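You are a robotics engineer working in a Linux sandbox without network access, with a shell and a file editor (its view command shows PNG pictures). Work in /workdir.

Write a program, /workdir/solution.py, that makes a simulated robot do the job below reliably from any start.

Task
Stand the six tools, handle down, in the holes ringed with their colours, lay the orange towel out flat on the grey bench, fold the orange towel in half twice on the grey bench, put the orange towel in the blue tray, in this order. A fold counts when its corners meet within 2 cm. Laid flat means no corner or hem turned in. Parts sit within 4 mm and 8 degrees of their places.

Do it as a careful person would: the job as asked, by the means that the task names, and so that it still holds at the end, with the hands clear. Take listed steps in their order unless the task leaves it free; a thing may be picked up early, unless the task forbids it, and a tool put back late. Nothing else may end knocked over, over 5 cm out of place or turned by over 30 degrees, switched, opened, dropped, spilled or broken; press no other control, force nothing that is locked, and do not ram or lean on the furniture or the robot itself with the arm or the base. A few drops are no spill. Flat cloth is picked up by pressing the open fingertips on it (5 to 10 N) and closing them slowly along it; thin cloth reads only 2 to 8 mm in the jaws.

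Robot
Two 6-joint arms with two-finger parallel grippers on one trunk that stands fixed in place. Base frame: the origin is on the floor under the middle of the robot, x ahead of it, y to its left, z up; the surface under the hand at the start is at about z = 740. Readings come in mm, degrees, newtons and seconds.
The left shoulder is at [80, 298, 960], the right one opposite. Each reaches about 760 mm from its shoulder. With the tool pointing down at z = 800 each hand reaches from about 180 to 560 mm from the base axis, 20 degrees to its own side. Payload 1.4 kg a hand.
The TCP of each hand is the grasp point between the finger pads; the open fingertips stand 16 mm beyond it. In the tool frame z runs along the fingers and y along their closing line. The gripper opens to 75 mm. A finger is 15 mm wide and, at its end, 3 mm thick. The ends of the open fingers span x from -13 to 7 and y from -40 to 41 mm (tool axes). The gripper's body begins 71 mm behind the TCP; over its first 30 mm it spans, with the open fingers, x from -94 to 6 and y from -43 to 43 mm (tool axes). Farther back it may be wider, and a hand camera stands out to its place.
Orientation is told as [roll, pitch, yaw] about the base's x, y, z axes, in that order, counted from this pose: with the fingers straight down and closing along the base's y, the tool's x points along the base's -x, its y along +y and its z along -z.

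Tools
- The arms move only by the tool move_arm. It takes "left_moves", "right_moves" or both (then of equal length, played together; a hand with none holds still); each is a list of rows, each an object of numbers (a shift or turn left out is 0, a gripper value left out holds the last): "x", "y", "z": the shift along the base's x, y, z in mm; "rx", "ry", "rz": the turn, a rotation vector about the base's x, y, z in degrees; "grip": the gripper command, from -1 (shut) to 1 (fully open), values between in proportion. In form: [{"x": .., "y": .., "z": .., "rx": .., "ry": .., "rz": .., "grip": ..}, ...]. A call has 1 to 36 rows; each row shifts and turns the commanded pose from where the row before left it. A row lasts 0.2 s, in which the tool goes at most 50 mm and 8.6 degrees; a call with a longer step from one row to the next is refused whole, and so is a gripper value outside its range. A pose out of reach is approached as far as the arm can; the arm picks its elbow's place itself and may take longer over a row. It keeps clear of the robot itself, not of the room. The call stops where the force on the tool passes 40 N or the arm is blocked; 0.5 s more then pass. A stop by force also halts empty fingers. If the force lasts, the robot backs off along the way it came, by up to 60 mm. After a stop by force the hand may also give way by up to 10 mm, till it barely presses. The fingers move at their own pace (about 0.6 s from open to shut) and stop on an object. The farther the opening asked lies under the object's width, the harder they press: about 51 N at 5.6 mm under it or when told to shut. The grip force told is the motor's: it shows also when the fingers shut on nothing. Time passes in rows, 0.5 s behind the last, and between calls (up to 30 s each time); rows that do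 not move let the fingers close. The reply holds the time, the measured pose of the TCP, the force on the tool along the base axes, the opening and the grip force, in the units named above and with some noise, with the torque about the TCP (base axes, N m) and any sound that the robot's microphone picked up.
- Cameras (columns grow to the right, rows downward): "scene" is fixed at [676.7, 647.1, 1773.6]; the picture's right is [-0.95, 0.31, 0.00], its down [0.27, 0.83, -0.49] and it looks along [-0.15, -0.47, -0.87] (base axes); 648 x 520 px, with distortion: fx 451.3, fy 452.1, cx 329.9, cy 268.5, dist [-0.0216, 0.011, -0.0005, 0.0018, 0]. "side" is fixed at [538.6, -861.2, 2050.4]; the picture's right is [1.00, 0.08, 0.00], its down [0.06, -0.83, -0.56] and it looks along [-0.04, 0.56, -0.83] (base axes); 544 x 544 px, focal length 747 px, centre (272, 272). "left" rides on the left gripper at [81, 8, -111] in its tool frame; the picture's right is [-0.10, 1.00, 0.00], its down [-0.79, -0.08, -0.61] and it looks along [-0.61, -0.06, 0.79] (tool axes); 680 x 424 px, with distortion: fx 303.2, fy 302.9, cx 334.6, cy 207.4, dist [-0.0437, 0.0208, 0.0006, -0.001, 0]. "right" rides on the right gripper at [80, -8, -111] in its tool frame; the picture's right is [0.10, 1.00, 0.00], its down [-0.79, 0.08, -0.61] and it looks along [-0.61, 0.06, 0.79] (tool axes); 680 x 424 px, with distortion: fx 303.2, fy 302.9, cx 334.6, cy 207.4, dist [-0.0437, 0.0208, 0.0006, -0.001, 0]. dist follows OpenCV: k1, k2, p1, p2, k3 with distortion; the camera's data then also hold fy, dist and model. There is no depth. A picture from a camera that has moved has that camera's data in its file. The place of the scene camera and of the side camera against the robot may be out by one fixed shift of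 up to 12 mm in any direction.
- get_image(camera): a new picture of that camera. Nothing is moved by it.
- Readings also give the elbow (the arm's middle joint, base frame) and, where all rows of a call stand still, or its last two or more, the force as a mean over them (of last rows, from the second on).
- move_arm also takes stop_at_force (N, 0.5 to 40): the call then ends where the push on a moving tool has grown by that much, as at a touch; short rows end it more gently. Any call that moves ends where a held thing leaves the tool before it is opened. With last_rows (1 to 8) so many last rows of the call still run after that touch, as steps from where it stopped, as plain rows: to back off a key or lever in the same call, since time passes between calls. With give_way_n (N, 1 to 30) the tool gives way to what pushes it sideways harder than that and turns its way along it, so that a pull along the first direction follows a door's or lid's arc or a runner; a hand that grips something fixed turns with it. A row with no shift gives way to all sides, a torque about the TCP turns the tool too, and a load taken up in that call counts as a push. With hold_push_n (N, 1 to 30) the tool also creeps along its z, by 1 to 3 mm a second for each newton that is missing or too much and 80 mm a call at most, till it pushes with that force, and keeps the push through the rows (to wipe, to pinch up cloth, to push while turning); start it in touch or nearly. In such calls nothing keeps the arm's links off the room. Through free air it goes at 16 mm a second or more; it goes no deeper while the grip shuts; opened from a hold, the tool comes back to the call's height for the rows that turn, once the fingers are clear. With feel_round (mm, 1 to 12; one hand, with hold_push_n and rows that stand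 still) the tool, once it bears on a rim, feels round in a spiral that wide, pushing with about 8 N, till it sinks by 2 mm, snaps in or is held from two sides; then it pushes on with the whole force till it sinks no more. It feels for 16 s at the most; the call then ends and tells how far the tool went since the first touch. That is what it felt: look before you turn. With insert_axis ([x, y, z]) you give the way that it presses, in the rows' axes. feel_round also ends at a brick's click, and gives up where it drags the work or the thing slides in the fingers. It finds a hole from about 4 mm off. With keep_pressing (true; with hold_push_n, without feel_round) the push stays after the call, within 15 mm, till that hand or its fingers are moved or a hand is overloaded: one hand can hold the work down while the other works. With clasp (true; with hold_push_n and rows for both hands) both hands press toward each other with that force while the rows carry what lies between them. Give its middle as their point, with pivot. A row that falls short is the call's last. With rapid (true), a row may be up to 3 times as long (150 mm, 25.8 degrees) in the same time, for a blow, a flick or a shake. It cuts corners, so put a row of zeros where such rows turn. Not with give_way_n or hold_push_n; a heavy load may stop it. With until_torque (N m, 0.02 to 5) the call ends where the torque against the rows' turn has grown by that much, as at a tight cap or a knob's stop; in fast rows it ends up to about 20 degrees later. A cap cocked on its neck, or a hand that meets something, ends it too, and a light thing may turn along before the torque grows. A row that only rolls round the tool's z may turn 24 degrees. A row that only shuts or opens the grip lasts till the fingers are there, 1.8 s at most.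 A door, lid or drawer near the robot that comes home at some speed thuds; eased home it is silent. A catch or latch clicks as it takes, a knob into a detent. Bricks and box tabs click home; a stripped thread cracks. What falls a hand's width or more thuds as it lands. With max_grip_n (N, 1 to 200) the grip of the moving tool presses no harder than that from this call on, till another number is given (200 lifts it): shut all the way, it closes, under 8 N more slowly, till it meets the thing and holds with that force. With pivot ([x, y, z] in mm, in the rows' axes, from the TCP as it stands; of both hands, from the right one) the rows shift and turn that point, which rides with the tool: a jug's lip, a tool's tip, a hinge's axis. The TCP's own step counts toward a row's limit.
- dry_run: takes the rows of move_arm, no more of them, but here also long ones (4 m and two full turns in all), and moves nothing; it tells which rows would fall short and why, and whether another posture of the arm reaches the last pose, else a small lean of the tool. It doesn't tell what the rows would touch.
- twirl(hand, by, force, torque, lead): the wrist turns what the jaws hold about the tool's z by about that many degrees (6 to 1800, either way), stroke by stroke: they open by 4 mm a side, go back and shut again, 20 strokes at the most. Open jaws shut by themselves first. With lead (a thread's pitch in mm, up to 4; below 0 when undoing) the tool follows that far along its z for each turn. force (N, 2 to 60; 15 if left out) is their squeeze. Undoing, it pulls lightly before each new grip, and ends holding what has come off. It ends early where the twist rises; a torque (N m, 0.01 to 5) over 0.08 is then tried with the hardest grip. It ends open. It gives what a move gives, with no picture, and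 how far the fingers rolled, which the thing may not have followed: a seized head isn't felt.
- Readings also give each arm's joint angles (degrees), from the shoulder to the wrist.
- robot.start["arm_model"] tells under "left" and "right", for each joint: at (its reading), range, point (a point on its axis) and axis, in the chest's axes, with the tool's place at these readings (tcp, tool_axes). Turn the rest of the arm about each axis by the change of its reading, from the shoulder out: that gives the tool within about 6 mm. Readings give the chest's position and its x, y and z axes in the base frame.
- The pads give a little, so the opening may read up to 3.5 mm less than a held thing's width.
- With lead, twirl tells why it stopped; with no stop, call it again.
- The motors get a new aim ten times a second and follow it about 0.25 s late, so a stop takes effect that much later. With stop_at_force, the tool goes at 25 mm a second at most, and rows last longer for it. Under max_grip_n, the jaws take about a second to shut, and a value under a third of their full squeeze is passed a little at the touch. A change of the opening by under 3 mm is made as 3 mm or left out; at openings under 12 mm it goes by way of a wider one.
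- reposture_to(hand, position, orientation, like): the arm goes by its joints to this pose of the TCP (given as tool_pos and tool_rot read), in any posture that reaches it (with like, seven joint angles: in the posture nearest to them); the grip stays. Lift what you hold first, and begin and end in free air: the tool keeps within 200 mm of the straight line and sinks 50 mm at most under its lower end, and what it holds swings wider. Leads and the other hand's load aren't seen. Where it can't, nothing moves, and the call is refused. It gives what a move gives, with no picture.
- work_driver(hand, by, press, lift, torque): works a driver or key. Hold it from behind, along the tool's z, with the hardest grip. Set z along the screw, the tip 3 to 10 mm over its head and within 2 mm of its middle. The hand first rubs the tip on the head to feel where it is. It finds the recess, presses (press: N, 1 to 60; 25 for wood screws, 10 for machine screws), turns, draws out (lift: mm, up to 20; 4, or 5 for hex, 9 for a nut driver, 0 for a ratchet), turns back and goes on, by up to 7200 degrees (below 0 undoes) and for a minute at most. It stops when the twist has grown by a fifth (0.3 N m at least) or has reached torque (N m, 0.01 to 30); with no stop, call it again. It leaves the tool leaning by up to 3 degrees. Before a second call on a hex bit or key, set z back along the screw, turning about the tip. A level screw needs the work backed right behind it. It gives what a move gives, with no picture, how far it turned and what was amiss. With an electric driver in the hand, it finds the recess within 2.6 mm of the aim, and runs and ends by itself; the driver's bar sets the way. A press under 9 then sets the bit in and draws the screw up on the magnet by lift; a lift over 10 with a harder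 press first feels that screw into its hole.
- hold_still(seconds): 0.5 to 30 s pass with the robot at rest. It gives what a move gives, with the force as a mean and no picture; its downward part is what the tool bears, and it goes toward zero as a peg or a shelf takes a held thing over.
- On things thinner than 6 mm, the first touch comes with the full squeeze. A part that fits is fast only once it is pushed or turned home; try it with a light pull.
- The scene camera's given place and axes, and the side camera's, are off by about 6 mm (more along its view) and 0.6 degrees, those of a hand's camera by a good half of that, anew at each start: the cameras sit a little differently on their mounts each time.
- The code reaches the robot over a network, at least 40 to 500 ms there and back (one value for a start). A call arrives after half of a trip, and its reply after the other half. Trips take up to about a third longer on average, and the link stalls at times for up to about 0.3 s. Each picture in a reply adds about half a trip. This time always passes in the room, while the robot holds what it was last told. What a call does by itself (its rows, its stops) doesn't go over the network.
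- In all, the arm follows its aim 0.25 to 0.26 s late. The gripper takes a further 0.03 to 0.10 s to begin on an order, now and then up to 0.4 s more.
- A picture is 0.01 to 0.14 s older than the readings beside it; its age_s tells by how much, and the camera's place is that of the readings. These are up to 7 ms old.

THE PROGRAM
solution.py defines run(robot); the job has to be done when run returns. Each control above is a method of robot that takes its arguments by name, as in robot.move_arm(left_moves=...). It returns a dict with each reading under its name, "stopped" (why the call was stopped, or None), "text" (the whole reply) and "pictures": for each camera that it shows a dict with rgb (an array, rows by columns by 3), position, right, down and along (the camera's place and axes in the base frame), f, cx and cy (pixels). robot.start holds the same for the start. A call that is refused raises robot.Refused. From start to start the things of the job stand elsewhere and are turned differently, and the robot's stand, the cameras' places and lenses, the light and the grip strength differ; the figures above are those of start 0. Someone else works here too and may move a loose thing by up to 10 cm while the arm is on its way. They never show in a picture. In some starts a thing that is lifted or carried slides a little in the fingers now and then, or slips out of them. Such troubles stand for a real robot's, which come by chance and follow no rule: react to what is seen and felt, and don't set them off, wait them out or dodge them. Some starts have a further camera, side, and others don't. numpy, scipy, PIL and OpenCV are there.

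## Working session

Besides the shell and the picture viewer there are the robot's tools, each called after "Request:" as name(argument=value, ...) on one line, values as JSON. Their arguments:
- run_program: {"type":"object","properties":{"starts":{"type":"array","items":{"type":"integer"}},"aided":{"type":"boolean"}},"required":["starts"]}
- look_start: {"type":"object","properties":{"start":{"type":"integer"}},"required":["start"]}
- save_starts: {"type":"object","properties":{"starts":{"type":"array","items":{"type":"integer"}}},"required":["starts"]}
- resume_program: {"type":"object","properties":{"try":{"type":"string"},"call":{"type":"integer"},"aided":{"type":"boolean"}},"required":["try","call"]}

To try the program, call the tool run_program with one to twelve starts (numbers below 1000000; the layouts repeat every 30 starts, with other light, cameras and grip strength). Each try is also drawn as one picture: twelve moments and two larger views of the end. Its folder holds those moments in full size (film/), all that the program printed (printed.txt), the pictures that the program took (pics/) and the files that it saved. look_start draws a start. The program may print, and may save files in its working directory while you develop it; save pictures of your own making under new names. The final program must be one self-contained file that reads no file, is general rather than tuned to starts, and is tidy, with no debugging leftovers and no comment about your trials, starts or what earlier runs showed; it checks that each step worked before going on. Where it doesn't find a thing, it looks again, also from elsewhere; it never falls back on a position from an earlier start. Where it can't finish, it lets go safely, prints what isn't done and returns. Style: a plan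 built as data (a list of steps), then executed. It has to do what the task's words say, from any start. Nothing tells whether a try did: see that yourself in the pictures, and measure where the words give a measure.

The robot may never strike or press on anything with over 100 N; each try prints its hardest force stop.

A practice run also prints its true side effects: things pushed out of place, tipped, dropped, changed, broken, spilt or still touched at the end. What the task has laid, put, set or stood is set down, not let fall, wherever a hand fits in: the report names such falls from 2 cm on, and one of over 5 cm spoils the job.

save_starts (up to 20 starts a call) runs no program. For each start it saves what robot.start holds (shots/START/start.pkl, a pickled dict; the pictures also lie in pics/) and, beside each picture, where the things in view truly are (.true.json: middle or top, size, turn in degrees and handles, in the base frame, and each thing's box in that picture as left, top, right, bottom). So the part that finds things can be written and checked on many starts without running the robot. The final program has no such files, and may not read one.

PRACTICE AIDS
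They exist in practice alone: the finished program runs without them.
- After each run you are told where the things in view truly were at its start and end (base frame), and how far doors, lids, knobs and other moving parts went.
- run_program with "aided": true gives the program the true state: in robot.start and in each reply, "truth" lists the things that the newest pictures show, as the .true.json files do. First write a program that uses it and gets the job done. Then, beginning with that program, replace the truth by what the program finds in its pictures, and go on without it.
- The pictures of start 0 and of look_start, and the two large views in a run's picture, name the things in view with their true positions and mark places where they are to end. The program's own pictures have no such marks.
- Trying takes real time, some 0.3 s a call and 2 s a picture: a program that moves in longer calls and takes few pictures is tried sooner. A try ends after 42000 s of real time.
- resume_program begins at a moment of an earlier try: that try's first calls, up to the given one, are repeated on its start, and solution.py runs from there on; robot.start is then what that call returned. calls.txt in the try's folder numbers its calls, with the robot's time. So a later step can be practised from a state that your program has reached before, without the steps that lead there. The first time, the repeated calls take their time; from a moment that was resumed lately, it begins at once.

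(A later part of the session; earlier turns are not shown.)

```bash
cd /workdir/dev; cat src/74_flatten.py; cat src/90_plan.py
```

```text
# ---------------------------------------------------------------- laying the towel flat
# Hung by one corner, the towel shows the opposite one; held by both and trailed, it shows the other two.
# Held by a hem and trailed, it lays the opposite hem out clean. Places are given against the workplace.

EDGE_INSET = TIP_DEPTH / np.sqrt(2)
# Throws: how far out and how high the hands are, row by row. They swing the hanging towel out and drop it, so that its end cannot tuck under.
THROW_END = (168, 490), (202, 497), (278, 500), (320, 500), (318, 495), (280, 460), (247, 396), (220, 325), (197, 290)
THROW_FLAPS = (330, 290), (285, 275), (248, 252), (216, 220), (186, 187), (156, 155), (125, 120)
THROW_NEAR = (298, 422), (290, 431), (216, 427), (138, 434), (135, 435), (188, 371), (209, 297), (216, 236), (222, 213)
THROW_FAR = (180, 420), (235, 426), (320, 432), (375, 430), (375, 420), (345, 385), (310, 315), (275, 245), (230, 195), (195, 170)
HEM_SPAN = 250.0  # between hands that hold a short hem taut by its corners


def find_towel(scene, views):
    """The towel's footprint in the views or, failing that, as the hands see it from other places."""
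    for xy in ((450, -250), (600, -50), (450, 250), (300, 60), (450, -480), None):
        footprint = towel_footprint(views)
        if footprint.box() is not None:
            return footprint
        if xy:
            arm = scene.rig.left if xy[1] > 0 else scene.rig.right
            withdraw(scene.rig)
            views = [look(scene, arm.name)] if look_at(scene.rig, arm, at_height(xy, BENCH), 430) else []
    raise Failure('it is nowhere to be seen')


def upper_tip(scene, arm, corner, outward, layers):
    """The corner of the uppermost of so many layers, as the hand sees it from above."""
    top = BENCH + floor_under(scene, at_height(corner, BENCH)) + LAYER * layers + 1
    view = peer(scene, arm, at_height(corner, top), [-UP], outward + 180)
    return Tip(at_height(layer_corners(view, corner, outward, top)[0][0] if view else corner, BENCH), outward + 180, 0)


def peel(scene, tips, layers):
    """Pinches the uppermost of so many layers by its tips.

    The fingers pass over the layers under it; they are set lower if they catch nothing, and higher if they catch two."""
    rig = scene.rig
    poses = {arm: raised(reach_tip(scene, arm, tip), LAYER * layers - 3.5) for arm, tip in tips.items()}
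    for arm, pose in poses.items():
        note_hold(scene, arm, pose, tips[arm].inward)
        LOG('  PEEL', layers, arm.name, tips[arm].point, tips[arm].inward, yaw_of(pose[1]), CORNERS())
    travel(scene, {arm: raised(pose, 45) for arm, pose in poses.items()}, dict.fromkeys(poses, TIP_OPENING), rest=0)
    for n in range(3):
        if n:
            rig.move({arm: [raised(pose, 4)] for arm, pose in poses.items()}, speed=50, openings=dict.fromkeys(poses, TIP_OPENING), rest=2)
        pinch(rig, {arm: (pose, shifted(pose, 8 * along(tips[arm].inward))) for arm, pose in poses.items()}, TIP_OPENING, 0.3)
        LOG('  PEELED', n, *[x for arm, pose in poses.items() for x in (arm.name, tips_of(pose)[2] - BENCH, tips_of(arm.pose)[2] - BENCH, arm.width)], CORNERS())
        poses = {arm: raised(pose, 3 if is_holding(arm) else -3) for arm, pose in poses.items() if not 1 < arm.width < ONE_LAYER}
        if not poses:
            break


def lift_layer(scene, corners, layers):
    """Lifts the uppermost of so many layers by its corners, each given by its place and the heading outward."""
    tips = {arm: upper_tip(scene, arm, *corner, layers) for arm, corner in corners.items()}
    peel(scene, tips, layers)
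    carry_cloth(scene, {arm: [(tips_of(arm.pose) + 45 * UP + 20 * along(tip.inward), arm.pose[1])] for arm, tip in tips.items()})


def unfold(scene):
    """Takes the halved towel by the corners of its upper layer, and throws it open."""
    yaw, scene.open_side = frame_yaw(scene.towel), None
    lift_layer(scene, {arm: (scene.towel[OWN_CORNERS[arm.name][1]], yaw + 45 * arm.side) for arm in scene.rig.arms.values()}, 2)
    lay_near(scene, 160)


def pick_up(scene, footprint):
    """Takes the towel by a tip or, if it lies folded or tips have not served, by its upper layer; returns the hand that has it."""
    rig, middle = scene.rig, at_height(footprint.cells.mean(0), BENCH)
    ends = [footprint.end_toward(a) for a in range(0, 360, 45)] + footprint.tips()
    within = [Tip(end.point + 50 * along(end.inward), end.inward, SHAPELESS) for end in ends]
    scene.pickups += 1
    open_side, scene.open_side = scene.open_side, None
    if open_side is not None and footprint.is_packet():
        layers = 4 if footprint.area < 0.4 * TOWEL_LENGTH * TOWEL_WIDTH else 2
        lift_layer(scene, {rig.right: (footprint.end_toward(open_side).point, open_side)}, layers)
        return rig.right
    layered = open_side is not None or scene.pickups % 4 == 0 or footprint.is_packet()
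    toward = 0.5 * layered * along(-45) if open_side is None else 1.5 * along(open_side)
    for tips in [ends] * (not layered) + [within, [Tip(middle, a, SHAPELESS) for a in range(0, 360, 90)]]:
        options = [(tip_pose(scene, arm, tip)[0] + 400 * tip.flaw - 0.6 * length(tip.point - middle) + 60 * (arm is rig.left)
                    - (tip.point - middle) @ toward, arm, tip) for tip in tips for arm in (rig.right, rig.left)]
        _, arm, tip = min(options, key=lambda option: option[0])
        try:
            take_tip(scene, arm, tip)
            return arm
        except Failure as failure:
            rig.say('Trying another grip: %s' % failure)
            LOG('TROUBLE', failure, CORNERS())
            put_down(scene)
            travel(scene, {arm: rest_pose(arm)})
    raise Failure('neither hand gets hold of the towel')


def throw(scene, ways, rows):
    """Plays a throw; ways turns its rows into the hands' ways."""
    draw(scene, ways(rows[:1]), speed=110, rest=6)
    LOG('  hang', *[arm.width for arm in scene.rig.arms.values()], CORNERS())
    draw(scene, ways(rows[1:]), speed=None)
    LOG('  thrown', len(rows), *[tips_of(arm.pose) - at_height(scene.workplace, BENCH) for arm in ways(rows)], CORNERS())


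def side_by_side(scene, y, gap, inward, rows):
    """Both hands' ways through these distances and heights; the cloth runs from the right hand in the inward heading, and mirrored from the left."""
    return {arm: [((x, y + arm.side * gap / 2, height), -inward * arm.side) for x, height in rows] for arm in scene.rig.arms.values()}


def stretch(scene):
    """Lifts the towel with both hands and draws them apart until it is taut; returns how far apart they are then."""
    def span():
        return length(tips_of(scene.rig.left.pose) - tips_of(scene.rig.right.pose))

    draw(scene, side_by_side(scene, -25, np.clip(span(), 215, 380), 90, [(200, 200), (270, 300)]), rest=0)
    for gap in (285, 380, 470):
        if gap > span() + 30:
            draw(scene, side_by_side(scene, -25, gap, 90, [(270, 300)]), speed=70, rest=2)
            LOG('  stretch', gap, span(), *[x for arm in scene.rig.arms.values() for x in (arm.width, arm.force)], CORNERS())
            if span() < gap - 18:
                break
    return span()


def trail(scene, arm):
    """Lets the towel hang from one hand and trails it on the bench; returns its end or, if that hung short, its cleanest tip."""
    other, inward = scene.rig.other(arm), -40 * arm.side

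    def ways(rows):
        return {arm: [(np.array([25, 170 * arm.side, height]) + out * along(inward), inward) for out, height in rows]}

    travel(scene, {other: rest_pose(other)}, rest=0)
    draw(scene, ways([(230, 250), (THROW_END[0][0], 440)]), speed=150, rest=0)
    throw(scene, ways, THROW_END)
    draw(scene, ways([(0, 190)]))
    views = overview(scene, [other])
    DUMP('trail', views)
    footprint, hand = towel_footprint(views), at_height(tips_of(arm.pose), BENCH)
    tips = [footprint.end_toward(inward)]
    LOG('  trail', tips_of(arm.pose), *tips[0], length(tips[0].point - hand), CORNERS())
    if length(tips[0].point - hand) < 300:
        tips += [tip for tip in footprint.tips() if length(tip.point - hand) > 130 and tip_pose(scene, other, tip)[0] < 120]
    return min(tips, key=lambda tip: 700 * tip.flaw - length(tip.point - hand))


def take_diagonal(scene, footprint):
    """Takes the towel by a tip, and then by its end, hand over hand, until they hold opposite corners; returns how far apart these are."""
    arm = pick_up(scene, footprint)
    for _ in range(4):
        other = scene.rig.other(arm)
        take_tip(scene, other, trail(scene, arm))
        span = stretch(scene)
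        if span > 385:
            return span
        let_go(scene, {arm: [np.array([0, -10 * arm.side, 0]), np.array([0, 50 * arm.side, 50])]}, 50)
        arm = other
    raise Failure('the towel does not hang out')


def trade_corner(scene, span):
    """Trails the towel by its diagonal; the hand that is farther from the free corner then takes that one.

    This puts a short hem between the hands."""
    rig, middle = scene.rig, at_height((scene.workplace[0] + 215, 0), BENCH)
    for _ in range(2):
        throw(scene, partial(side_by_side, scene, -25, span - 8, 90), THROW_FLAPS)
        draw(scene, side_by_side(scene, -scene.workplace[1], span - 15, 90, [(55, 75)]), speed=110, rest=3)
        views = [look(scene, name) for name in [*SIDES, *rig.fixed]]
        DUMP('tips', views)
        footprint = towel_footprint(views)
        tips = [tip for tip in footprint.tips() if length(tip.point - middle) < 190] + [footprint.end_toward(0, middle)]
        tip = min(tips, key=lambda tip: 400 * tip.flaw - tip.point[0])
        LOG('  flaps', 0, scene.workplace, [(t.point[:2].astype(int).tolist(), round(float(t.flaw), 2)) for t in tips], CORNERS())
        if tip.flaw < 0.3 and tip.point[0] > middle[0] - 35:
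            break
    arm = max(rig.arms.values(), key=lambda arm: length(tips_of(arm.pose) - tip.point))
    carry(scene, {arm: [(at_height(scene.workplace + [110, 135 * arm.side], BENCH + 30), hand_axes(yaw_of(arm.pose[1])))]}, speed=110)
    let_go(scene, {arm: [8 * UP, 110 * UP]}, 45)
    take_tip(scene, arm, tip)


def near_hem(scene, footprint):
    """The left and the right tip of a short hem that lies toward the robot and in reach, or None."""
    rig, found = scene.rig, []
    tips = [tip for tip in footprint.tips() if tip.flaw < 0.4] + [footprint.end_toward(a) for a in (135, -135)]
    for left in tips:
        for right in tips:
            span, course = length(left.point - right.point), heading(right.point - left.point)
            angles = wrap(np.array([left.inward - course, course + 180 - right.inward]))
            if 235 < span < 325 and abs(wrap(course + 90)) < 40 and abs(angles - 45).max() < 40:
                cost = max(tip_pose(scene, rig.left, left)[0], tip_pose(scene, rig.right, right)[0])
                LOG('  hem', left.point, right.point, span, angles, left.flaw, right.flaw, cost, footprint.area)
                found += [(left.flaw + right.flaw + (abs(span - 292) + abs(angles - 45).sum()) / 100, left, right)] * bool(cost < 150)
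    return min(found, key=lambda hem: hem[0])[1:] if found and footprint.area > 0.58 * TOWEL_LENGTH * TOWEL_WIDTH else None


def lay_near(scene, inward):
    """Throws the towel toward the robot by the held hem, so that the other hem lies clean and near."""
    ways = partial(side_by_side, scene, -25, HEM_SPAN, inward)
    draw(scene, ways([(230, 200), (THROW_NEAR[0][0], 380)]), rest=0)
    throw(scene, ways, THROW_NEAR)
    draw(scene, ways([(335, 190), (335, 35)]))
    LOG('  AWAY', 2, scene.workplace, CORNERS())
    let_go(scene, dict.fromkeys(scene.rig.arms.values(), [8 * UP, 110 * UP]), 50)


def lay_far(scene):
    """Throws the towel out by the held hem, and draws it flat toward the robot."""
    ways = partial(side_by_side, scene, -4, HEM_SPAN, 20)
    draw(scene, ways([(171, 200), (THROW_FAR[0][0], 380)]), rest=0)
    throw(scene, ways, THROW_FAR)
    draw(scene, side_by_side(scene, -4, HEM_SPAN, 45, [(EDGE_INSET + 55, 45), (EDGE_INSET, 10)]), speed=90, rest=2)
    LOG('  TOWARD', 3, scene.workplace, CORNERS())
    let_go(scene, {arm: [np.array([-3, 3 * arm.side, 6]), np.array([-12, 12 * arm.side, 70])] for arm in scene.rig.arms.values()}, 40)


def smooth(scene):
    """Strokes that end of the spread towel outward which is farther from where it should lie."""
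    rig, corners = scene.rig, scene.towel
    shifts = rectangle(scene.workplace + [TOWEL_LENGTH / 2 - 2, 0], 0, (TOWEL_LENGTH / 2 + 8, TOWEL_WIDTH / 2 + 2)) - corners
    shifts[:, 0] = [min(shifts[0, 0], -3), min(shifts[1, 0], -3), max(shifts[2, 0], 3), max(shifts[3, 0], 3)]
    strokes = {}
    for arm, k in zip((rig.left, rig.right), max(([0, 1], [3, 2]), key=lambda end: length(shifts[end]).max())):
        inward, across = unit(corners[3 - k] - corners[k]), unit(corners[k ^ 1] - corners[k])
        points, shift = corners[k] + 35 * across + np.outer(np.arange(40, 200, 5), inward), shifts[k] * min(1, 65 / length(shifts[k]))
        point = points[(length(points + shift - arm_base(arm.side)[:2]) < SLIDE_REACH).argmax()]
        ends = [at_height(p, BENCH + LAYER) for p in (point, point + shift)]
        base = arm_base(arm.side)
        R = free_pose(scene, arm, max(ends, key=lambda p: length(p - base)), hand_axes(heading(ends[0] - base) - 35 * arm.side), 0)[1]
        strokes[arm] = [(p, R) for p in ends]
    LOG('  SMOOTH', 'near' if k == 1 else 'far', *[x[0][:2] for s in strokes.values() for x in s], CORNERS())
    slide(scene, strokes)


def lies_flat(scene, views):
    """Whether the towel lies flat, and on the workplace."""
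    return lies_as(FLAT, scene, views) and length(scene.towel[:2].mean(0) - scene.workplace) < 35 and abs(frame_yaw(scene.towel)) < 6


def lay_flat(scene):
    """Spreads the towel out on the workplace, whatever state it is in.

    A spread towel is smoothed and a near hem is thrown out; if that does not do, the towel is turned end for end, and at last taken up anew."""
    arms, hems, strokes = list(scene.rig.arms.values()), 0, 0
    put_down(scene)
    while scene.rig.spent < 1:
        views = make_room(scene)
        if lies_flat(scene, views):
            scene.open_side = None
            return
        LOG('UNFLAT', REPORT())
        footprint = find_towel(scene, views)
        strokes = strokes + 1 if strokes < 4 and lies_as(SPREAD, scene, views) and length(scene.towel[:2].mean(0) - scene.workplace) < 90 else 0
        scene.tray_touched = True
        try:
            if strokes:
                smooth(scene)
                continue
            if scene.open_side is not None and lies_as(DOUBLED, scene, views):
                unfold(scene)
                continue
            hem = near_hem(scene, footprint) if hems < 7 else None
            hems = hems + 1 if hem else 0
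            if not hem:
                trade_corner(scene, take_diagonal(scene, footprint))
                lay_near(scene, 160)
            elif all([take_tip(scene, arm, tip) for arm, tip in zip(arms, hem)]) and hems % 4:
                lay_far(scene)
            else:
                lay_near(scene, 20)
        except TROUBLES as failure:
            scene.rig.say('Taking the towel up again: %s' % failure)
            LOG('TROUBLE', failure, CORNERS(), '' if isinstance(failure, Failure) else traceback.format_exc())
            put_down(scene)
    raise Failure('it does not come to lie flat')


# ---------------------------------------------------------------- the plan
# A step's check, if it has one, tells from fresh views of the bench whether its result holds.

Step = namedtuple('Step', 'name action check tries')


def build_plan(scene):
    """First the tools that lie next to the stand, while it leaves the wrist room, and each half from the middle outward; then the towel."""
    colours = sorted(COLOURS, key=lambda colour: (3, 4, 5, 2, 1, 0).index(scene.board.notches[colour]))
    return [Step('stand the %s tool in its hole' % colour, partial(stand_tool, colour=colour), None, 1) for colour in colours] + [
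        Step('lay the towel flat', lay_flat, lies_flat, 16),
        Step('fold the towel in half', partial(fold_over, fold=FIRST_FOLD), lies_halved, 16),
        Step('allow for the thickness of the second fold', set_back, lies_in_two, 20),
        Step('turn the towel lengthwise', turn_towel, lies_turned, 32),
        Step('fold the towel in half again', partial(fold_over, fold=SECOND_FOLD), lies_quartered, 14),
        Step('put the towel in the tray', put_in_tray, lies_in_tray, 9),
        Step('put the tray back', return_tray, None, 2),
        Step('see that all tools stand', check_tools, None, 2)]


def attempt(scene, name, action, *arguments):
    """The result of an action, True if it has none, or False if it fails."""
    try:
        result = action(scene, *arguments)
    except Exception as trouble:  # whatever goes wrong, the robot has to be able to let go
        scene.rig.say('Could not %s: %s' % (name, trouble))
        LOG('TROUBLE', trouble, CORNERS(), '' if isinstance(trouble, Failure) else traceback.format_exc())
        return False
    return True if result is None else result


def clear_hands(scene):
    put_down(scene)
    withdraw(scene.rig)


def inspect(scene):
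    """Frees both hands and returns fresh views of the bench."""
    put_down(scene)
    views = overview(scene, scene.rig.arms.values())
    DUMP('after', views)
    if fit_tray(scene, views[1:3]):
        scene.book_tray()
    return views


def execute(scene, plan):
    """Works through the plan, going back as far as a failed step has undone earlier ones; returns the steps left undone."""
    used, k, missed = dict.fromkeys(plan, 0), 0, 0
    while k < len(plan) and used[plan[k]] < plan[k].tries:
        step = plan[k]
        used[step] += 1
        LOG('STEP', step.name)
        worked, views = attempt(scene, step.name, step.action), None
        if step.check:
            views = attempt(scene, 'look at the bench', inspect)
            if not views and attempt(scene, 'take the hands clear', clear_hands):
                views = attempt(scene, 'look at the bench', inspect)
            if not views:
                break
            worked = worked and attempt(scene, 'check the towel', step.check, views)
        scene.rig.say('%s: %s' % ('Done' if worked else 'Not yet done', step.name))
        LOG('DONE' if worked else 'NOT DONE', step.name, REPORT(), STACK())
        CHECKPOINT(step.name, scene)
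        if worked:
            k, missed = k + 1, 0
        elif views:
            if scene.rig.spent > 1:
                break
            missed += 1
            while plan[k - 1].check and not (missed < 4 and attempt(scene, 'check the towel', plan[k - 1].check, views)):
                k -= 1
    return plan[k:]


def run(robot):
    robot = Spy(robot); VAR.update(MAIN_VAR)
    scene = Scene(robot)
    if attempt(scene, 'find the tools', survey):
        CHECKPOINT('surveyed', scene)
        undone = [step.name for step in execute(scene, build_plan(scene))]
        if undone and scene.tray:
            attempt(scene, 'put the tray back', return_tray)
        undone = undone or ['make the corners %s meet' % where for where, gap in scene.gaps.items() if gap > CORNERS_MEET]
    else:
        undone = ['the whole job']
    attempt(scene, 'take the hands clear', clear_hands)
    LOG('LEFT', undone, REPORT())
    print('Not done: %s.' % '; '.join(undone) if undone else 'All done.')
```

```bash
cd /workdir/dev; cat src/76_fold.py
```

```text
# ---------------------------------------------------------------- folding the towel
# A state of the towel: its height at the near, right, far and left side, the bounds of its length (along x) and width,
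# how far a corner may be missing, and the area that creases may cover.

State = namedtuple('State', 'heights least most lack creases')
SPREAD = State((LAYER,) * 4, (345, 270), (430, 315), 20, np.inf)
FLAT = State((LAYER,) * 4, (398, 285), (430, 312), 14, 400)
HALVED = State((16, 12, 12, 12), (188, 275), (225, 328), 24, np.inf)
DOUBLED = State(HALVED.heights, (170, 265), (250, 345), 40, np.inf)
TURNED = State((12, 12, 12, 16), (275, 188), (328, 225), 24, np.inf)
QUARTERED = State((24, 22, 22, 26), (132, 178), (172, 230), 34, np.inf)
CORNERS_MEET = 20.0
# The gap that is taken, against the share of the time spent: narrow while there is time to fold anew, and at last any.
PATIENCE = (0.35, 0.72, 0.86), (16.5, CORNERS_MEET, 60)
HEM_BULGE = {2: 2.8, 4: 1.5}  # how much wider the gap looks between so many layers
PEER_DISTANCE = 178.0
# The second fold's thickness brings its inner layer forward. So the first fold's upper right corner
# is laid a little to the left, and is set back farther once that fold holds.
FIRST_OFFSET, ALLOWANCE = 13.0, 23.0
NUDGES = 3

HEM_INSET = 21.0
HOVER = 60.0  # the height from which a hand looks at its corner
# A fold: the state before it; how far the hands lean and open for the pinch, how deep and hard they take the hem and how far they go
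# along with it; how high they draw the hem, the length that is laid over, how far they roll to lay it down and how far they may part;
# where each hand ends, ahead and to the left of the place on the far hem that matches its grip; and their steps ahead and up from there.
Fold = namedtuple('Fold', 'state lean opening depth force follow lift radius roll stretch ends release')
FIRST_FOLD = Fold(FLAT, lean=8.0, opening=54.0, depth=42.0, force=4.0, follow=0.0, lift=250.0, radius=168.0, roll=0.0, stretch=25.0,
                  ends={'left': (-41, 16, 0), 'right': (-50, 8, 0)}, release=((12, 3), (56, -2), (62, 80)))
SECOND_FOLD = Fold(TURNED, lean=21.0, opening=62.0, depth=53.0, force=8.0, follow=28.0, lift=116.0, radius=111.0, roll=15.0, stretch=8.0,
                   ends={'left': (-40, 1, 0), 'right': (-43, -1, 0)}, release=((22, 0), (26, 14), (62, 14), (66, 80)))
OWN_CORNERS = {'left': (0, 3), 'right': (1, 2)}  # the near and the far one


def peer(scene, arm, target, directions, yaw):
    """A close view of a target along the first direction that has room, with the hand's heading as near to yaw as it can be; or None."""
    other = scene.rig.other(arm)
    for direction in directions:
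        axes = {swerve: swing_onto(-UP, direction) @ hand_axes(yaw + swerve, -17) for swerve in range(-180, 180, 15)}
        options = [(0.5 * abs(swerve), (target - PEER_DISTANCE * direction - R @ arm.mount()[0], R)) for swerve, R in axes.items()]
        cost, pose = cheapest(scene, arm, options, FULL_OPENING, rest_pose(other))
        LOG('   peer', arm.name, target, direction, yaw, cost, yaw_of(pose[1]), arm.slack(pose), scene.room(arm, pose, FULL_OPENING))
        if cost < 150:
            travel(scene, {arm: pose, other: rest_pose(other)}, {arm: FULL_OPENING}, rest=4)
            return look(scene, arm.name, (target[:2] - 90, target[:2] + 90))
    return None


def around_corner(view, corner, z):
    """A fine plan of a corner's surroundings, and the cells in which the view shows the towel at this level."""
    plan = Plan(corner[:2] - 75, corner[:2] + 75, 0.5)
    cloth = (plan.lay(view, view.towel.astype(np.float32), z) > 0.5) & (length(plan.xy - corner[:2]) < 75)
    if cloth.sum() < 2000:
        raise Failure('its corner is not in view')
    return plan, cloth


def outmost(plan, mask, outward):
    out = plan.xy[mask] @ along(outward)[:2]
    return plan.xy[mask][out > out.max() - 1].mean(0)


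def layer_corners(view, corner, outward, top):
    """Seen from above, the corner of the uppermost layer, which ends where the shading steps, and the ends of what stands out under it.

    Also tells whether that layer lies smooth behind its corner."""
    plan, stack = around_corner(view, corner, top)
    shading = plan.lay(view, np.log(view.rgb[..., :2].astype(np.float32).sum(2) + 10), top)
    fine, coarse = (np.dstack(np.gradient(cv2.GaussianBlur(shading, (0, 0), s), plan.cell)) for s in (1.6, 5.6))
    steps = length(fine - coarse)
    even = steps < max(3.5 * np.median(steps[stack]), 0.008)
    upper = largest_patch(cv2.morphologyEx((stack & even).astype(np.uint8), cv2.MORPH_OPEN, disc(12)) > 0)
    points = [outmost(plan, upper, outward) + 5.3 * along(outward)[:2]] + [outmost(plan, stack, outward + swerve) for swerve in (-28, 0, 28)]
    behind = stack & ((plan.xy - points[0]) @ rz(outward + 135)[:2, :2] > 8).all(-1)
    return points, upper[behind].sum() > 0.9 * behind.sum()


def stacked_corners(scene, arm, corner, outward, layers):
    """The corners that lie stacked at one corner of the towel, the uppermost first, or None.

    The lowest of four is looked for from the side; the one above it may be hidden, and is placed by the first fold's shortfall."""
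    floor = BENCH + floor_under(scene, at_height(corner, BENCH))
    top = floor + LAYER * layers + 1
    above = peer(scene, arm, at_height(corner, top), [-UP], outward + 180)
    if above is None:
        return None
    points, even = layer_corners(above, corner, outward, top)
    directions = [unit(along(outward + 135) - dip * UP) for dip in (0.6, 0.9, 1.3)]
    beside = layers > 2 and peer(scene, arm, at_height(points[2], (floor + top) / 2), directions, outward + 135)
    DUMP('peer', ([above, beside or None], corner, outward, floor, top, (), np.array(STACK())))
    if beside:
        lowest = outmost(*around_corner(beside, points[2], floor - 2), outward - 22)
        points += [lowest + rz(outward + 45)[:2, :2] @ [4, scene.shortfall], lowest]
    LOG('  PEER', _STATE['n'], arm.name, floor, layers, even, cdist(points, points).max(), ((np.array(points[1:]) - points[0]) @ rz(outward + 45)[:2, :2]).round().tolist(), STACK())
    return np.array(points) if even else None


def gap_between(points, layers):
    return np.inf if points is None else cdist(points, points).max() - HEM_BULGE[layers]


def will_do(scene, where, gap):
    """Notes the gap between the corners, and tells whether to go on with it."""
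    scene.gaps[where] = gap
    scene.rig.say('The corners %s %s' % (where, 'are %.0f mm apart' % gap if gap < np.inf else 'cannot be made out'))
    return min(gap, 59) < np.interp(scene.rig.spent, *PATIENCE)


def nudge(scene, corner, place, outward, layers, hop):
    """Pinches the uppermost layer's corner with the right hand, lifts it by hop, and lays it down at the place; it springs back a little."""
    arm, tip = scene.rig.right, Tip(at_height(corner, BENCH), outward + 180, 0)
    LOG('NUDGE', layers, hop, (place - corner) @ rz(outward + 45)[:2, :2], STACK())
    peel(scene, {arm: tip}, layers)
    if is_holding(arm):
        R, height = arm.pose[1], BENCH + floor_under(scene, tip.point) + LAYER * layers + 10
        end = at_height(corner + 1.3 * (place - corner), height) + 25 * along(tip.inward)
        carry(scene, {arm: [(at_height(tips_of(arm.pose), height), R)] + [(end + hop * UP, R)] * bool(hop) + [(end, R)]}, speed=60, rest=3)
        scene.rig.settle({arm: tips_at(end, arm.pose[1])}, 2.0, 16 * UP, (1, 1, 0.3), tries=3)
    let_go(scene, {arm: [3 * along(outward) + 6 * UP, 10 * along(outward) + 60 * UP]}, 50)


def match_corners(scene, where, corner, outward, layers):
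    """Whether the corners that lie stacked on the right meet; as long as it is the uppermost that lies astray, it is laid anew."""
    for left in range(NUDGES, -1, -1):
        points = stacked_corners(scene, scene.rig.right, corner, outward, layers)
        gap = gap_between(points, layers)
        if scene.just_folded and gap < np.inf and len(points) > 4:
            scene.trim -= 0.4 * np.clip(3 + (points[0] - points[-1]) @ along(outward + 45)[:2], -14, 14)
        scene.just_folded = False
        if will_do(scene, where, gap):
            return True
        if not left or gap > 36 or length(points - points[0]).max() < gap:
            return False
        place = (points[2] + points[-1]) / 2 if layers > 2 else points[1] + FIRST_OFFSET * along(outward + 135)[:2]
        nudge(scene, points[0], place, outward, layers, 22)
        corner = points[2]


def lies_as(state, scene, views):
    """Whether the towel lies as a full, smooth rectangle of this state's size; notes its corners."""
    footprint = towel_footprint(views, BENCH + np.mean(state.heights) / 2)
    box = footprint.box()
    if box is None:
        return False
    scene.towel, _, share = fit_towel(views, box, state.heights, 0.08)
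    sizes = sizes_of(scene.towel).reshape(2, 2)[:, ::-1]
    lack, creased = footprint.lack_at(scene.towel), footprint.creased_within(scene.towel)
    LOG('  slab', scene.towel.astype(int).tolist(), sizes.ravel().round(), share, 'lack', lack, 'creased', creased, CORNERS())
    return (sizes > state.least).all() and (sizes < state.most).all() and share > 0.68 and lack.max() < state.lack and creased < state.creases


def lies_halved(scene, views):
    """Whether the towel lies folded in half, with its corners meeting."""
    if not lies_as(HALVED, scene, views):
        return False
    yaw = frame_yaw(scene.towel)
    left = stacked_corners(scene, scene.rig.left, scene.towel[3], yaw + 45, 2)
    scene.shortfall = 0.0 if left is None else max(((left - left[0]) @ along(yaw)[:2]).max() - HEM_BULGE[2], 0)
    return (will_do(scene, 'on the left of the first fold', gap_between(left, 2))
            and match_corners(scene, 'on the right of the first fold', scene.towel[2], yaw - 45, 2))


def lies_quartered(scene, views):
    """Whether the towel lies on the bench folded twice, with its corners meeting."""
    return (lies_as(QUARTERED, scene, views) and not floor_under(scene, at_height(scene.towel.mean(0), BENCH))
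            and match_corners(scene, 'of the second fold', scene.towel[2], frame_yaw(scene.towel) - 45, 4))


def sight_corner(view, state, corners, k):
    """One of the towel's corners, refitted to the rims close by it."""
    uv = rim_of(view, view.towel, view.tray)
    close = length(view.on_level(uv, BENCH + LAYER)[:, :2] - corners[k]) < 80
    fitted, seen, _ = fit_slab([(view, uv[close])], corners, state.heights, 1.0)
    LOG('  corner', view.name, k, fitted[k], fitted[k] - corners[k], seen)
    return at_height(fitted[k] if min(seen[k], seen[k - 1]) > 20 else corners[k], BENCH)


def sight_towel(scene, arm, state, k):
    """One of the towel's corners and the heading of its sides, as the hand above that corner sees them."""
    view = look(scene, arm.name)
    DUMP('hover', [view])
    corners, seen, share = fit_towel([view], scene.towel, state.heights, 0.15)
    LOG('  sight', arm.name, (corners - scene.towel).round().tolist(), seen, share)
    if share < 0.55 or min(seen[k], seen[k - 1]) < 30 or length(corners - scene.towel).min() > 22:
        raise Failure('the towel has moved')
    return sight_corner(view, state, corners, k), frame_yaw(corners)


def check_grips(scene, grips, opening):
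    for arm, pose in grips.items():
        if arm.slack(pose) < 0 or scene.room(arm, pose, opening) < 3:
            raise Failure('the %s hand cannot get at the towel' % arm.name)


def hem_axes(fold, arm, ahead, roll=0.0):
    return turn(roll * along(ahead + 90)) @ hand_axes(ahead - 90 * arm.side, fold.lean)


def take_hem(scene, fold):
    """Pinches the near hem by its corners; returns the heading across it, and how far from its side of the towel each hand has it."""
    arms, ahead = scene.rig.arms.values(), heading(scene.towel[1] - scene.towel[0]) + 90

    def grips_at(corners):
        grips = {arm: tips_at(corner + rz(ahead) @ [fold.depth - fold.opening / 2, -arm.side * HEM_INSET, 0], hem_axes(fold, arm, ahead, -3))
                 for arm, corner in corners.items()}
        check_grips(scene, grips, fold.opening)
        return grips

    grips = grips_at({arm: at_height(scene.towel[OWN_CORNERS[arm.name][0]], BENCH) for arm in arms})
    travel(scene, {arm: raised(grip, HOVER) for arm, grip in grips.items()}, dict.fromkeys(arms, fold.opening), rest=4)
    corners = {arm: sight_towel(scene, arm, fold.state, OWN_CORNERS[arm.name][0])[0] for arm in arms}
    if fold.state is FLAT: ORDER()
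    pinch(scene.rig, {arm: (pose, shifted(pose, fold.follow * along(ahead))) for arm, pose in grips_at(corners).items()}, fold.opening, fold.force)
    check_holding(arms)
    LOG('  held', *[x for arm in arms for x in ((tips_of(arm.pose) - corners[arm]) @ rz(ahead), arm.width)], STACK())
    return ahead, {arm: (tips_of(arm.pose) - corners[arm]) @ along(ahead + 90) for arm in arms}


def sight_hem(scene, fold, arm, middle, ahead):
    """The last strip of what lies on the bench ahead of the hands, as this hand sees it; None if its hem does not lie clean."""
    view = look(scene, arm.name)
    DUMP('apex', [view])
    footprint, width = towel_footprint([view]), sizes_of(scene.towel)[2]
    forth, across = ((footprint.cells - middle[:2]) @ rz(ahead)[:2, :2]).T
    if (abs(across) < width / 2).sum() < 500:
        return None
    strip = rectangle(middle + (np.percentile(forth[abs(across) < width / 2], 99) - 45) * along(ahead), ahead, (45, width / 2))
    corners, seen, _ = fit_towel([view], strip, fold.state.heights, 0.12)
    lack = footprint.lack_at(corners[2:])
    LOG('  apex', arm.name, arm.width, corners[2:].round().tolist(), (corners - strip)[2:].round().tolist(), seen, 'lack', lack, CORNERS())
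    return corners if seen[2] > 60 and lack.max() < 6 + fold.state.lack else None


def fold_over(scene, fold):
    """Lifts the near hem, which draws the far one into reach, and lays it onto that one, each hand by the sight of its own corner."""
    rig, arms = scene.rig, scene.rig.arms.values()
    ahead, insets = take_hem(scene, fold)
    scene.just_folded, scene.open_side, scene.turns = True, -45, 0
    LOG('  trim', scene.trim)
    trim = np.clip(scene.trim, -10, 10) * (fold is SECOND_FOLD)
    held = {arm: at_height(tips_of(arm.pose), BENCH) for arm in arms}
    middle, gap = sum(held.values()) / 2, length(held[rig.left] - held[rig.right])

    def carry_hem(points, way, speed):
        carry_cloth(scene, {arm: [(point + s * along(ahead) + z * UP, hem_axes(fold, arm, ahead, roll)) for s, z, roll in way]
                            for arm, point in points.items()}, speed, rest=4)

    def ends_for(corners):
        ends = {arm: corner + rz(ahead) @ np.add(fold.ends[arm.name], (trim, insets[arm], 0)) for arm, corner in corners.items()}
        ends[rig.left] -= max(length(ends[rig.left] - ends[rig.right]) - gap - fold.stretch, 0) * along(ahead + 90)
        return ends

    back = np.clip(scene.workplace[0] + 12 - middle[0], -70, 10)
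    carry_hem({arm: point + 3 * arm.side * along(ahead + 90) for arm, point in held.items()},
              [(0, 60, 0), (back, fold.lift, 0), (back, fold.radius, 0)], 110)
    strips = [strip for arm in arms for strip in [sight_hem(scene, fold, arm, middle, ahead)] if strip is not None]
    if not strips:
        raise Failure('the far hem does not lie clean')
    strip = np.mean(strips, 0)
    ahead = heading(strip[3] - strip[2]) - 90
    carry_hem(ends_for({arm: at_height(strip[OWN_CORNERS[arm.name][1]], BENCH) for arm in arms}),
              [(-0.84 * fold.radius, 1.02 * fold.radius, 0), (-45, HOVER, fold.roll)], 90)
    views = [look(scene, arm.name) for arm in arms]
    DUMP('near', views)
    ends = ends_for({arm: sight_corner(view, fold.state, strip, OWN_CORNERS[arm.name][1]) for arm, view in zip(arms, views)})
    carry_hem(ends, [(0, 10 + fold.state.heights[2], fold.roll)], 60)
    LOG('  before', *[x for arm in ends for x in (tips_of(arm.pose) - ends[arm], arm.width)], STACK())
    rig.settle({arm: tips_at(end + (10 + fold.state.heights[2]) * UP, arm.pose[1]) for arm, end in ends.items()}, 2.0, 16 * UP, (1, 1, 0.3), tries=3)
    LOG('  down', *[x for arm in ends for x in (ends[arm][:2], (tips_of(arm.pose) - ends[arm]), arm.width)], 'gap', gap, length(ends[rig.left] - ends[rig.right]), STACK())
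    let_go(scene, dict.fromkeys(arms, [s * along(ahead) + z * UP for s, z in fold.release]), 50)


def set_back(scene):
    """Sets the halved towel's upper right corner back by the allowance for the second fold."""
    corner, outward = scene.towel[2], frame_yaw(scene.towel) - 45
    axes = rz(outward + 45)[:2, :2]
    for left in range(NUDGES, -1, -1):
        points = stacked_corners(scene, scene.rig.right, corner, outward, 2)
        if points is None:
            break
        ahead, back = (points[0] - points[1]) @ axes
        scene.rig.say('The upper corner lies %.0f mm back and %.0f mm ahead' % (back, ahead))
        if not left or abs(ahead) < 10 - 1.3 * left and abs(back - ALLOWANCE - 1) < 8 - 1.2 * left:
            return
        nudge(scene, points[0], points[1] + axes @ [-2, ALLOWANCE], outward, 2, 0)
        corner = points[2]
    if not will_do(scene, 'on the right of the first fold', np.inf):
        raise Failure('its corner does not lie smooth')


def lies_in_two(scene, views):
    return lies_as(TURNED, scene, views) or lies_as(HALVED, scene, views)


def turning_left(scene):
    """The turn and the shift that bring the halved towel lengthwise onto the workplace."""
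    corners, sizes = scene.towel, sizes_of(scene.towel)
    angle = wrap(-frame_yaw(corners) + 90 * (sizes[0] > sizes[1]) + 45, 180) - 45
    return angle, scene.workplace + [TOWEL_WIDTH / 2 + 12, 0] - corners.mean(0)


def lies_turned(scene, views):
    if not lies_as(TURNED, scene, views):
        return False
    angle, shift = turning_left(scene)
    return abs(angle) < 10 and -30 < shift[0] < 20 and abs(shift[1]) < 30


def turn_towel(scene):
    """Slides the halved towel round by two fingertips until it lies lengthwise."""
    angle, shift = turning_left(scene)
    middle, radius = at_height(scene.towel.mean(0), BENCH + 2 * LAYER), 120.0
    start, angle = 33 - angle, 1.05 * angle
    LOG('  TURN', angle, shift, start, STACK())
    scene.turns += 1
    slide(scene, {arm: [(middle + s * at_height(shift, 0) + arm.side * (radius + s * abs(angle) / 30) * along(start + s * angle),
                         hand_axes(start + s * angle - 85)) for s in np.linspace(0, 1, 2 + int(abs(angle) / 18))]
                  for arm in scene.rig.arms.values()}, 1.5 * scene.turns)


# ---------------------------------------------------------------- putting the towel in the tray
# The folded towel is carried by the corner at which its own four corners lie, so that these cannot part.

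Hold = namedtuple('Hold', 'across opening depth follow side run')
HANG_HEIGHT = 272.0
HOLD = Hold(90.0, 64.0, 56.0, 27.0, 30.0, 20.0)
# The way by which it is laid down: the distance from where the hand ends, the height, and the hand's roll.
LANDING = (190, HANG_HEIGHT, 12), (180, 200, 12), (120, 150, 12), (50, 80, 15), (10, 35, 20), (0, 14, 20)


def packet_axes(inward, lean, roll):
    """The right hand's axes across the folded towel's corner, rolled so that the outer finger stands lower."""
    return turn(-roll * along(inward + 90)) @ hand_axes(inward - 90, lean)


def packet_grip(scene, corner, inward):
    """The least lean with which the right hand reaches the folded towel's corner, and its poses as it begins to close and as it ends."""
    arm, point = scene.rig.right, corner + rz(inward) @ [HOLD.depth - HOLD.opening / 2, HOLD.side, 0]
    for lean in (6, 12, 18, 24, 30):
        grip = (tips_at(point + HOLD.opening / 2 * np.sin(np.radians(14)) * UP, packet_axes(inward, lean, 14)),
                tips_at(point + HOLD.follow * along(inward), packet_axes(inward, lean, 30)))
        if min(map(arm.slack, grip)) > 6:
            break
    check_grips(scene, {arm: raised(grip[0], 4)}, HOLD.opening)
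    return lean, grip


def take_packet(scene):
    """Pinches the folded towel by its open corner, with the outer finger on the bench, and lifts it until it hangs; returns the hand's lean."""
    rig, arm = scene.rig, scene.rig.right
    _, grip = packet_grip(scene, at_height(scene.towel[2], BENCH), frame_yaw(scene.towel) + HOLD.across)
    travel(scene, {arm: raised(grip[0], 80), rig.left: rest_pose(rig.left)}, {arm: HOLD.opening}, rest=4)
    corner, yaw = sight_towel(scene, arm, QUARTERED, 2)
    inward = yaw + HOLD.across
    lean, grip = packet_grip(scene, corner, inward)
    pinch(rig, {arm: grip}, HOLD.opening, 9.0)
    check_holding([arm])
    tips = tips_of(arm.pose)
    LOG('  HELD', arm.width, lean, (tips - corner) @ rz(inward), ((STACK() - tips) @ rz(inward)).round().tolist())
    carry_cloth(scene, {arm: [(tips + s * along(inward + HOLD.run) + z * UP, packet_axes(inward, lean, 12))
                              for s, z in ((10, 60), (60, 150), (110, HANG_HEIGHT))]}, speed=100, rest=2)
    LOG('  HUNG', arm.width, ((STACK() - tips_of(arm.pose)) @ rz(inward)).round().tolist())
    return lean


def lay_packet(scene, frame, lean, way, rest):
    """Takes the hanging towel along a part of the way by which it comes to lie lengthwise about the origin of a frame."""
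    grip = np.array([-94, -75, TRAY_FLOOR]) + rz(HOLD.across - 90) @ [HOLD.depth - HOLD.opening / 2 + HOLD.follow - 6, HOLD.side, 0]
    arm, end, inward = scene.rig.right, frame[0] + frame[1] @ grip, heading(frame[1][:, 0]) + HOLD.across - 90
    carry_cloth(scene, {arm: [(end + s * along(inward + HOLD.run) + z * UP, packet_axes(inward, lean, roll))
                              for s, z, roll in way]}, speed=100, rest=rest)
    LOG('  IN', arm.width, (tips_of(arm.pose) - end) @ rz(inward), ((STACK() - end) @ rz(inward)).round().tolist())
    return inward


def put_in_tray(scene):
    """Lays the folded towel into the tray, which is looked at anew while the towel hangs over it."""
    rig = scene.rig
    lean = take_packet(scene)
    lay_packet(scene, scene.tray.pose, lean, LANDING[:1], 4)
    views = [look(scene, name) for name in ['right', *rig.fixed]]
    DUMP('lifted', views)
    fit_tray(scene, views)
    scene.tray_touched, scene.open_side = True, scene.tray.yaw - 135
    inward = lay_packet(scene, scene.tray.pose, lean, LANDING, 2)
    let_go(scene, {rig.right: [s * along(inward) + z * UP for s, z in ((-10, 10), (-50, 22), (-56, 90))]}, 50)


def lies_in_tray(scene, views):
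    """Whether the towel lies within the tray's walls and has kept its shape, as seen from above."""
    find_tray(scene, views[1:3])
    look_at(scene.rig, scene.rig.right, scene.tray.pose[0], 400)
    views = [look(scene, 'right')]
    DUMP('intray', views)
    fit_tray(scene, views)
    footprint = towel_footprint(views, BENCH + 22)
    box = footprint.box()
    if box is None:
        return False
    beyond, sizes = np.percentile(outside_sides(scene.tray.corners, footprint.cells).max(1), 99.5), np.sort(sizes_of(box)[:2])
    LOG('  in tray', footprint.area, sizes, footprint.area / sizes.prod(), beyond, scene.tray.to_local(at_height(box.mean(0), BENCH)), frame_yaw(box) - scene.tray.yaw, scene.tray.pose[0], scene.tray.yaw, CORNERS())
    if beyond > 2 or (sizes < QUARTERED.least).any() or (sizes > np.add(QUARTERED.most, 12)).any() or footprint.area < 0.78 * sizes.prod():
        return False
    return match_corners(scene, 'in the tray', box[1], frame_yaw(box) - 135, 4)
```

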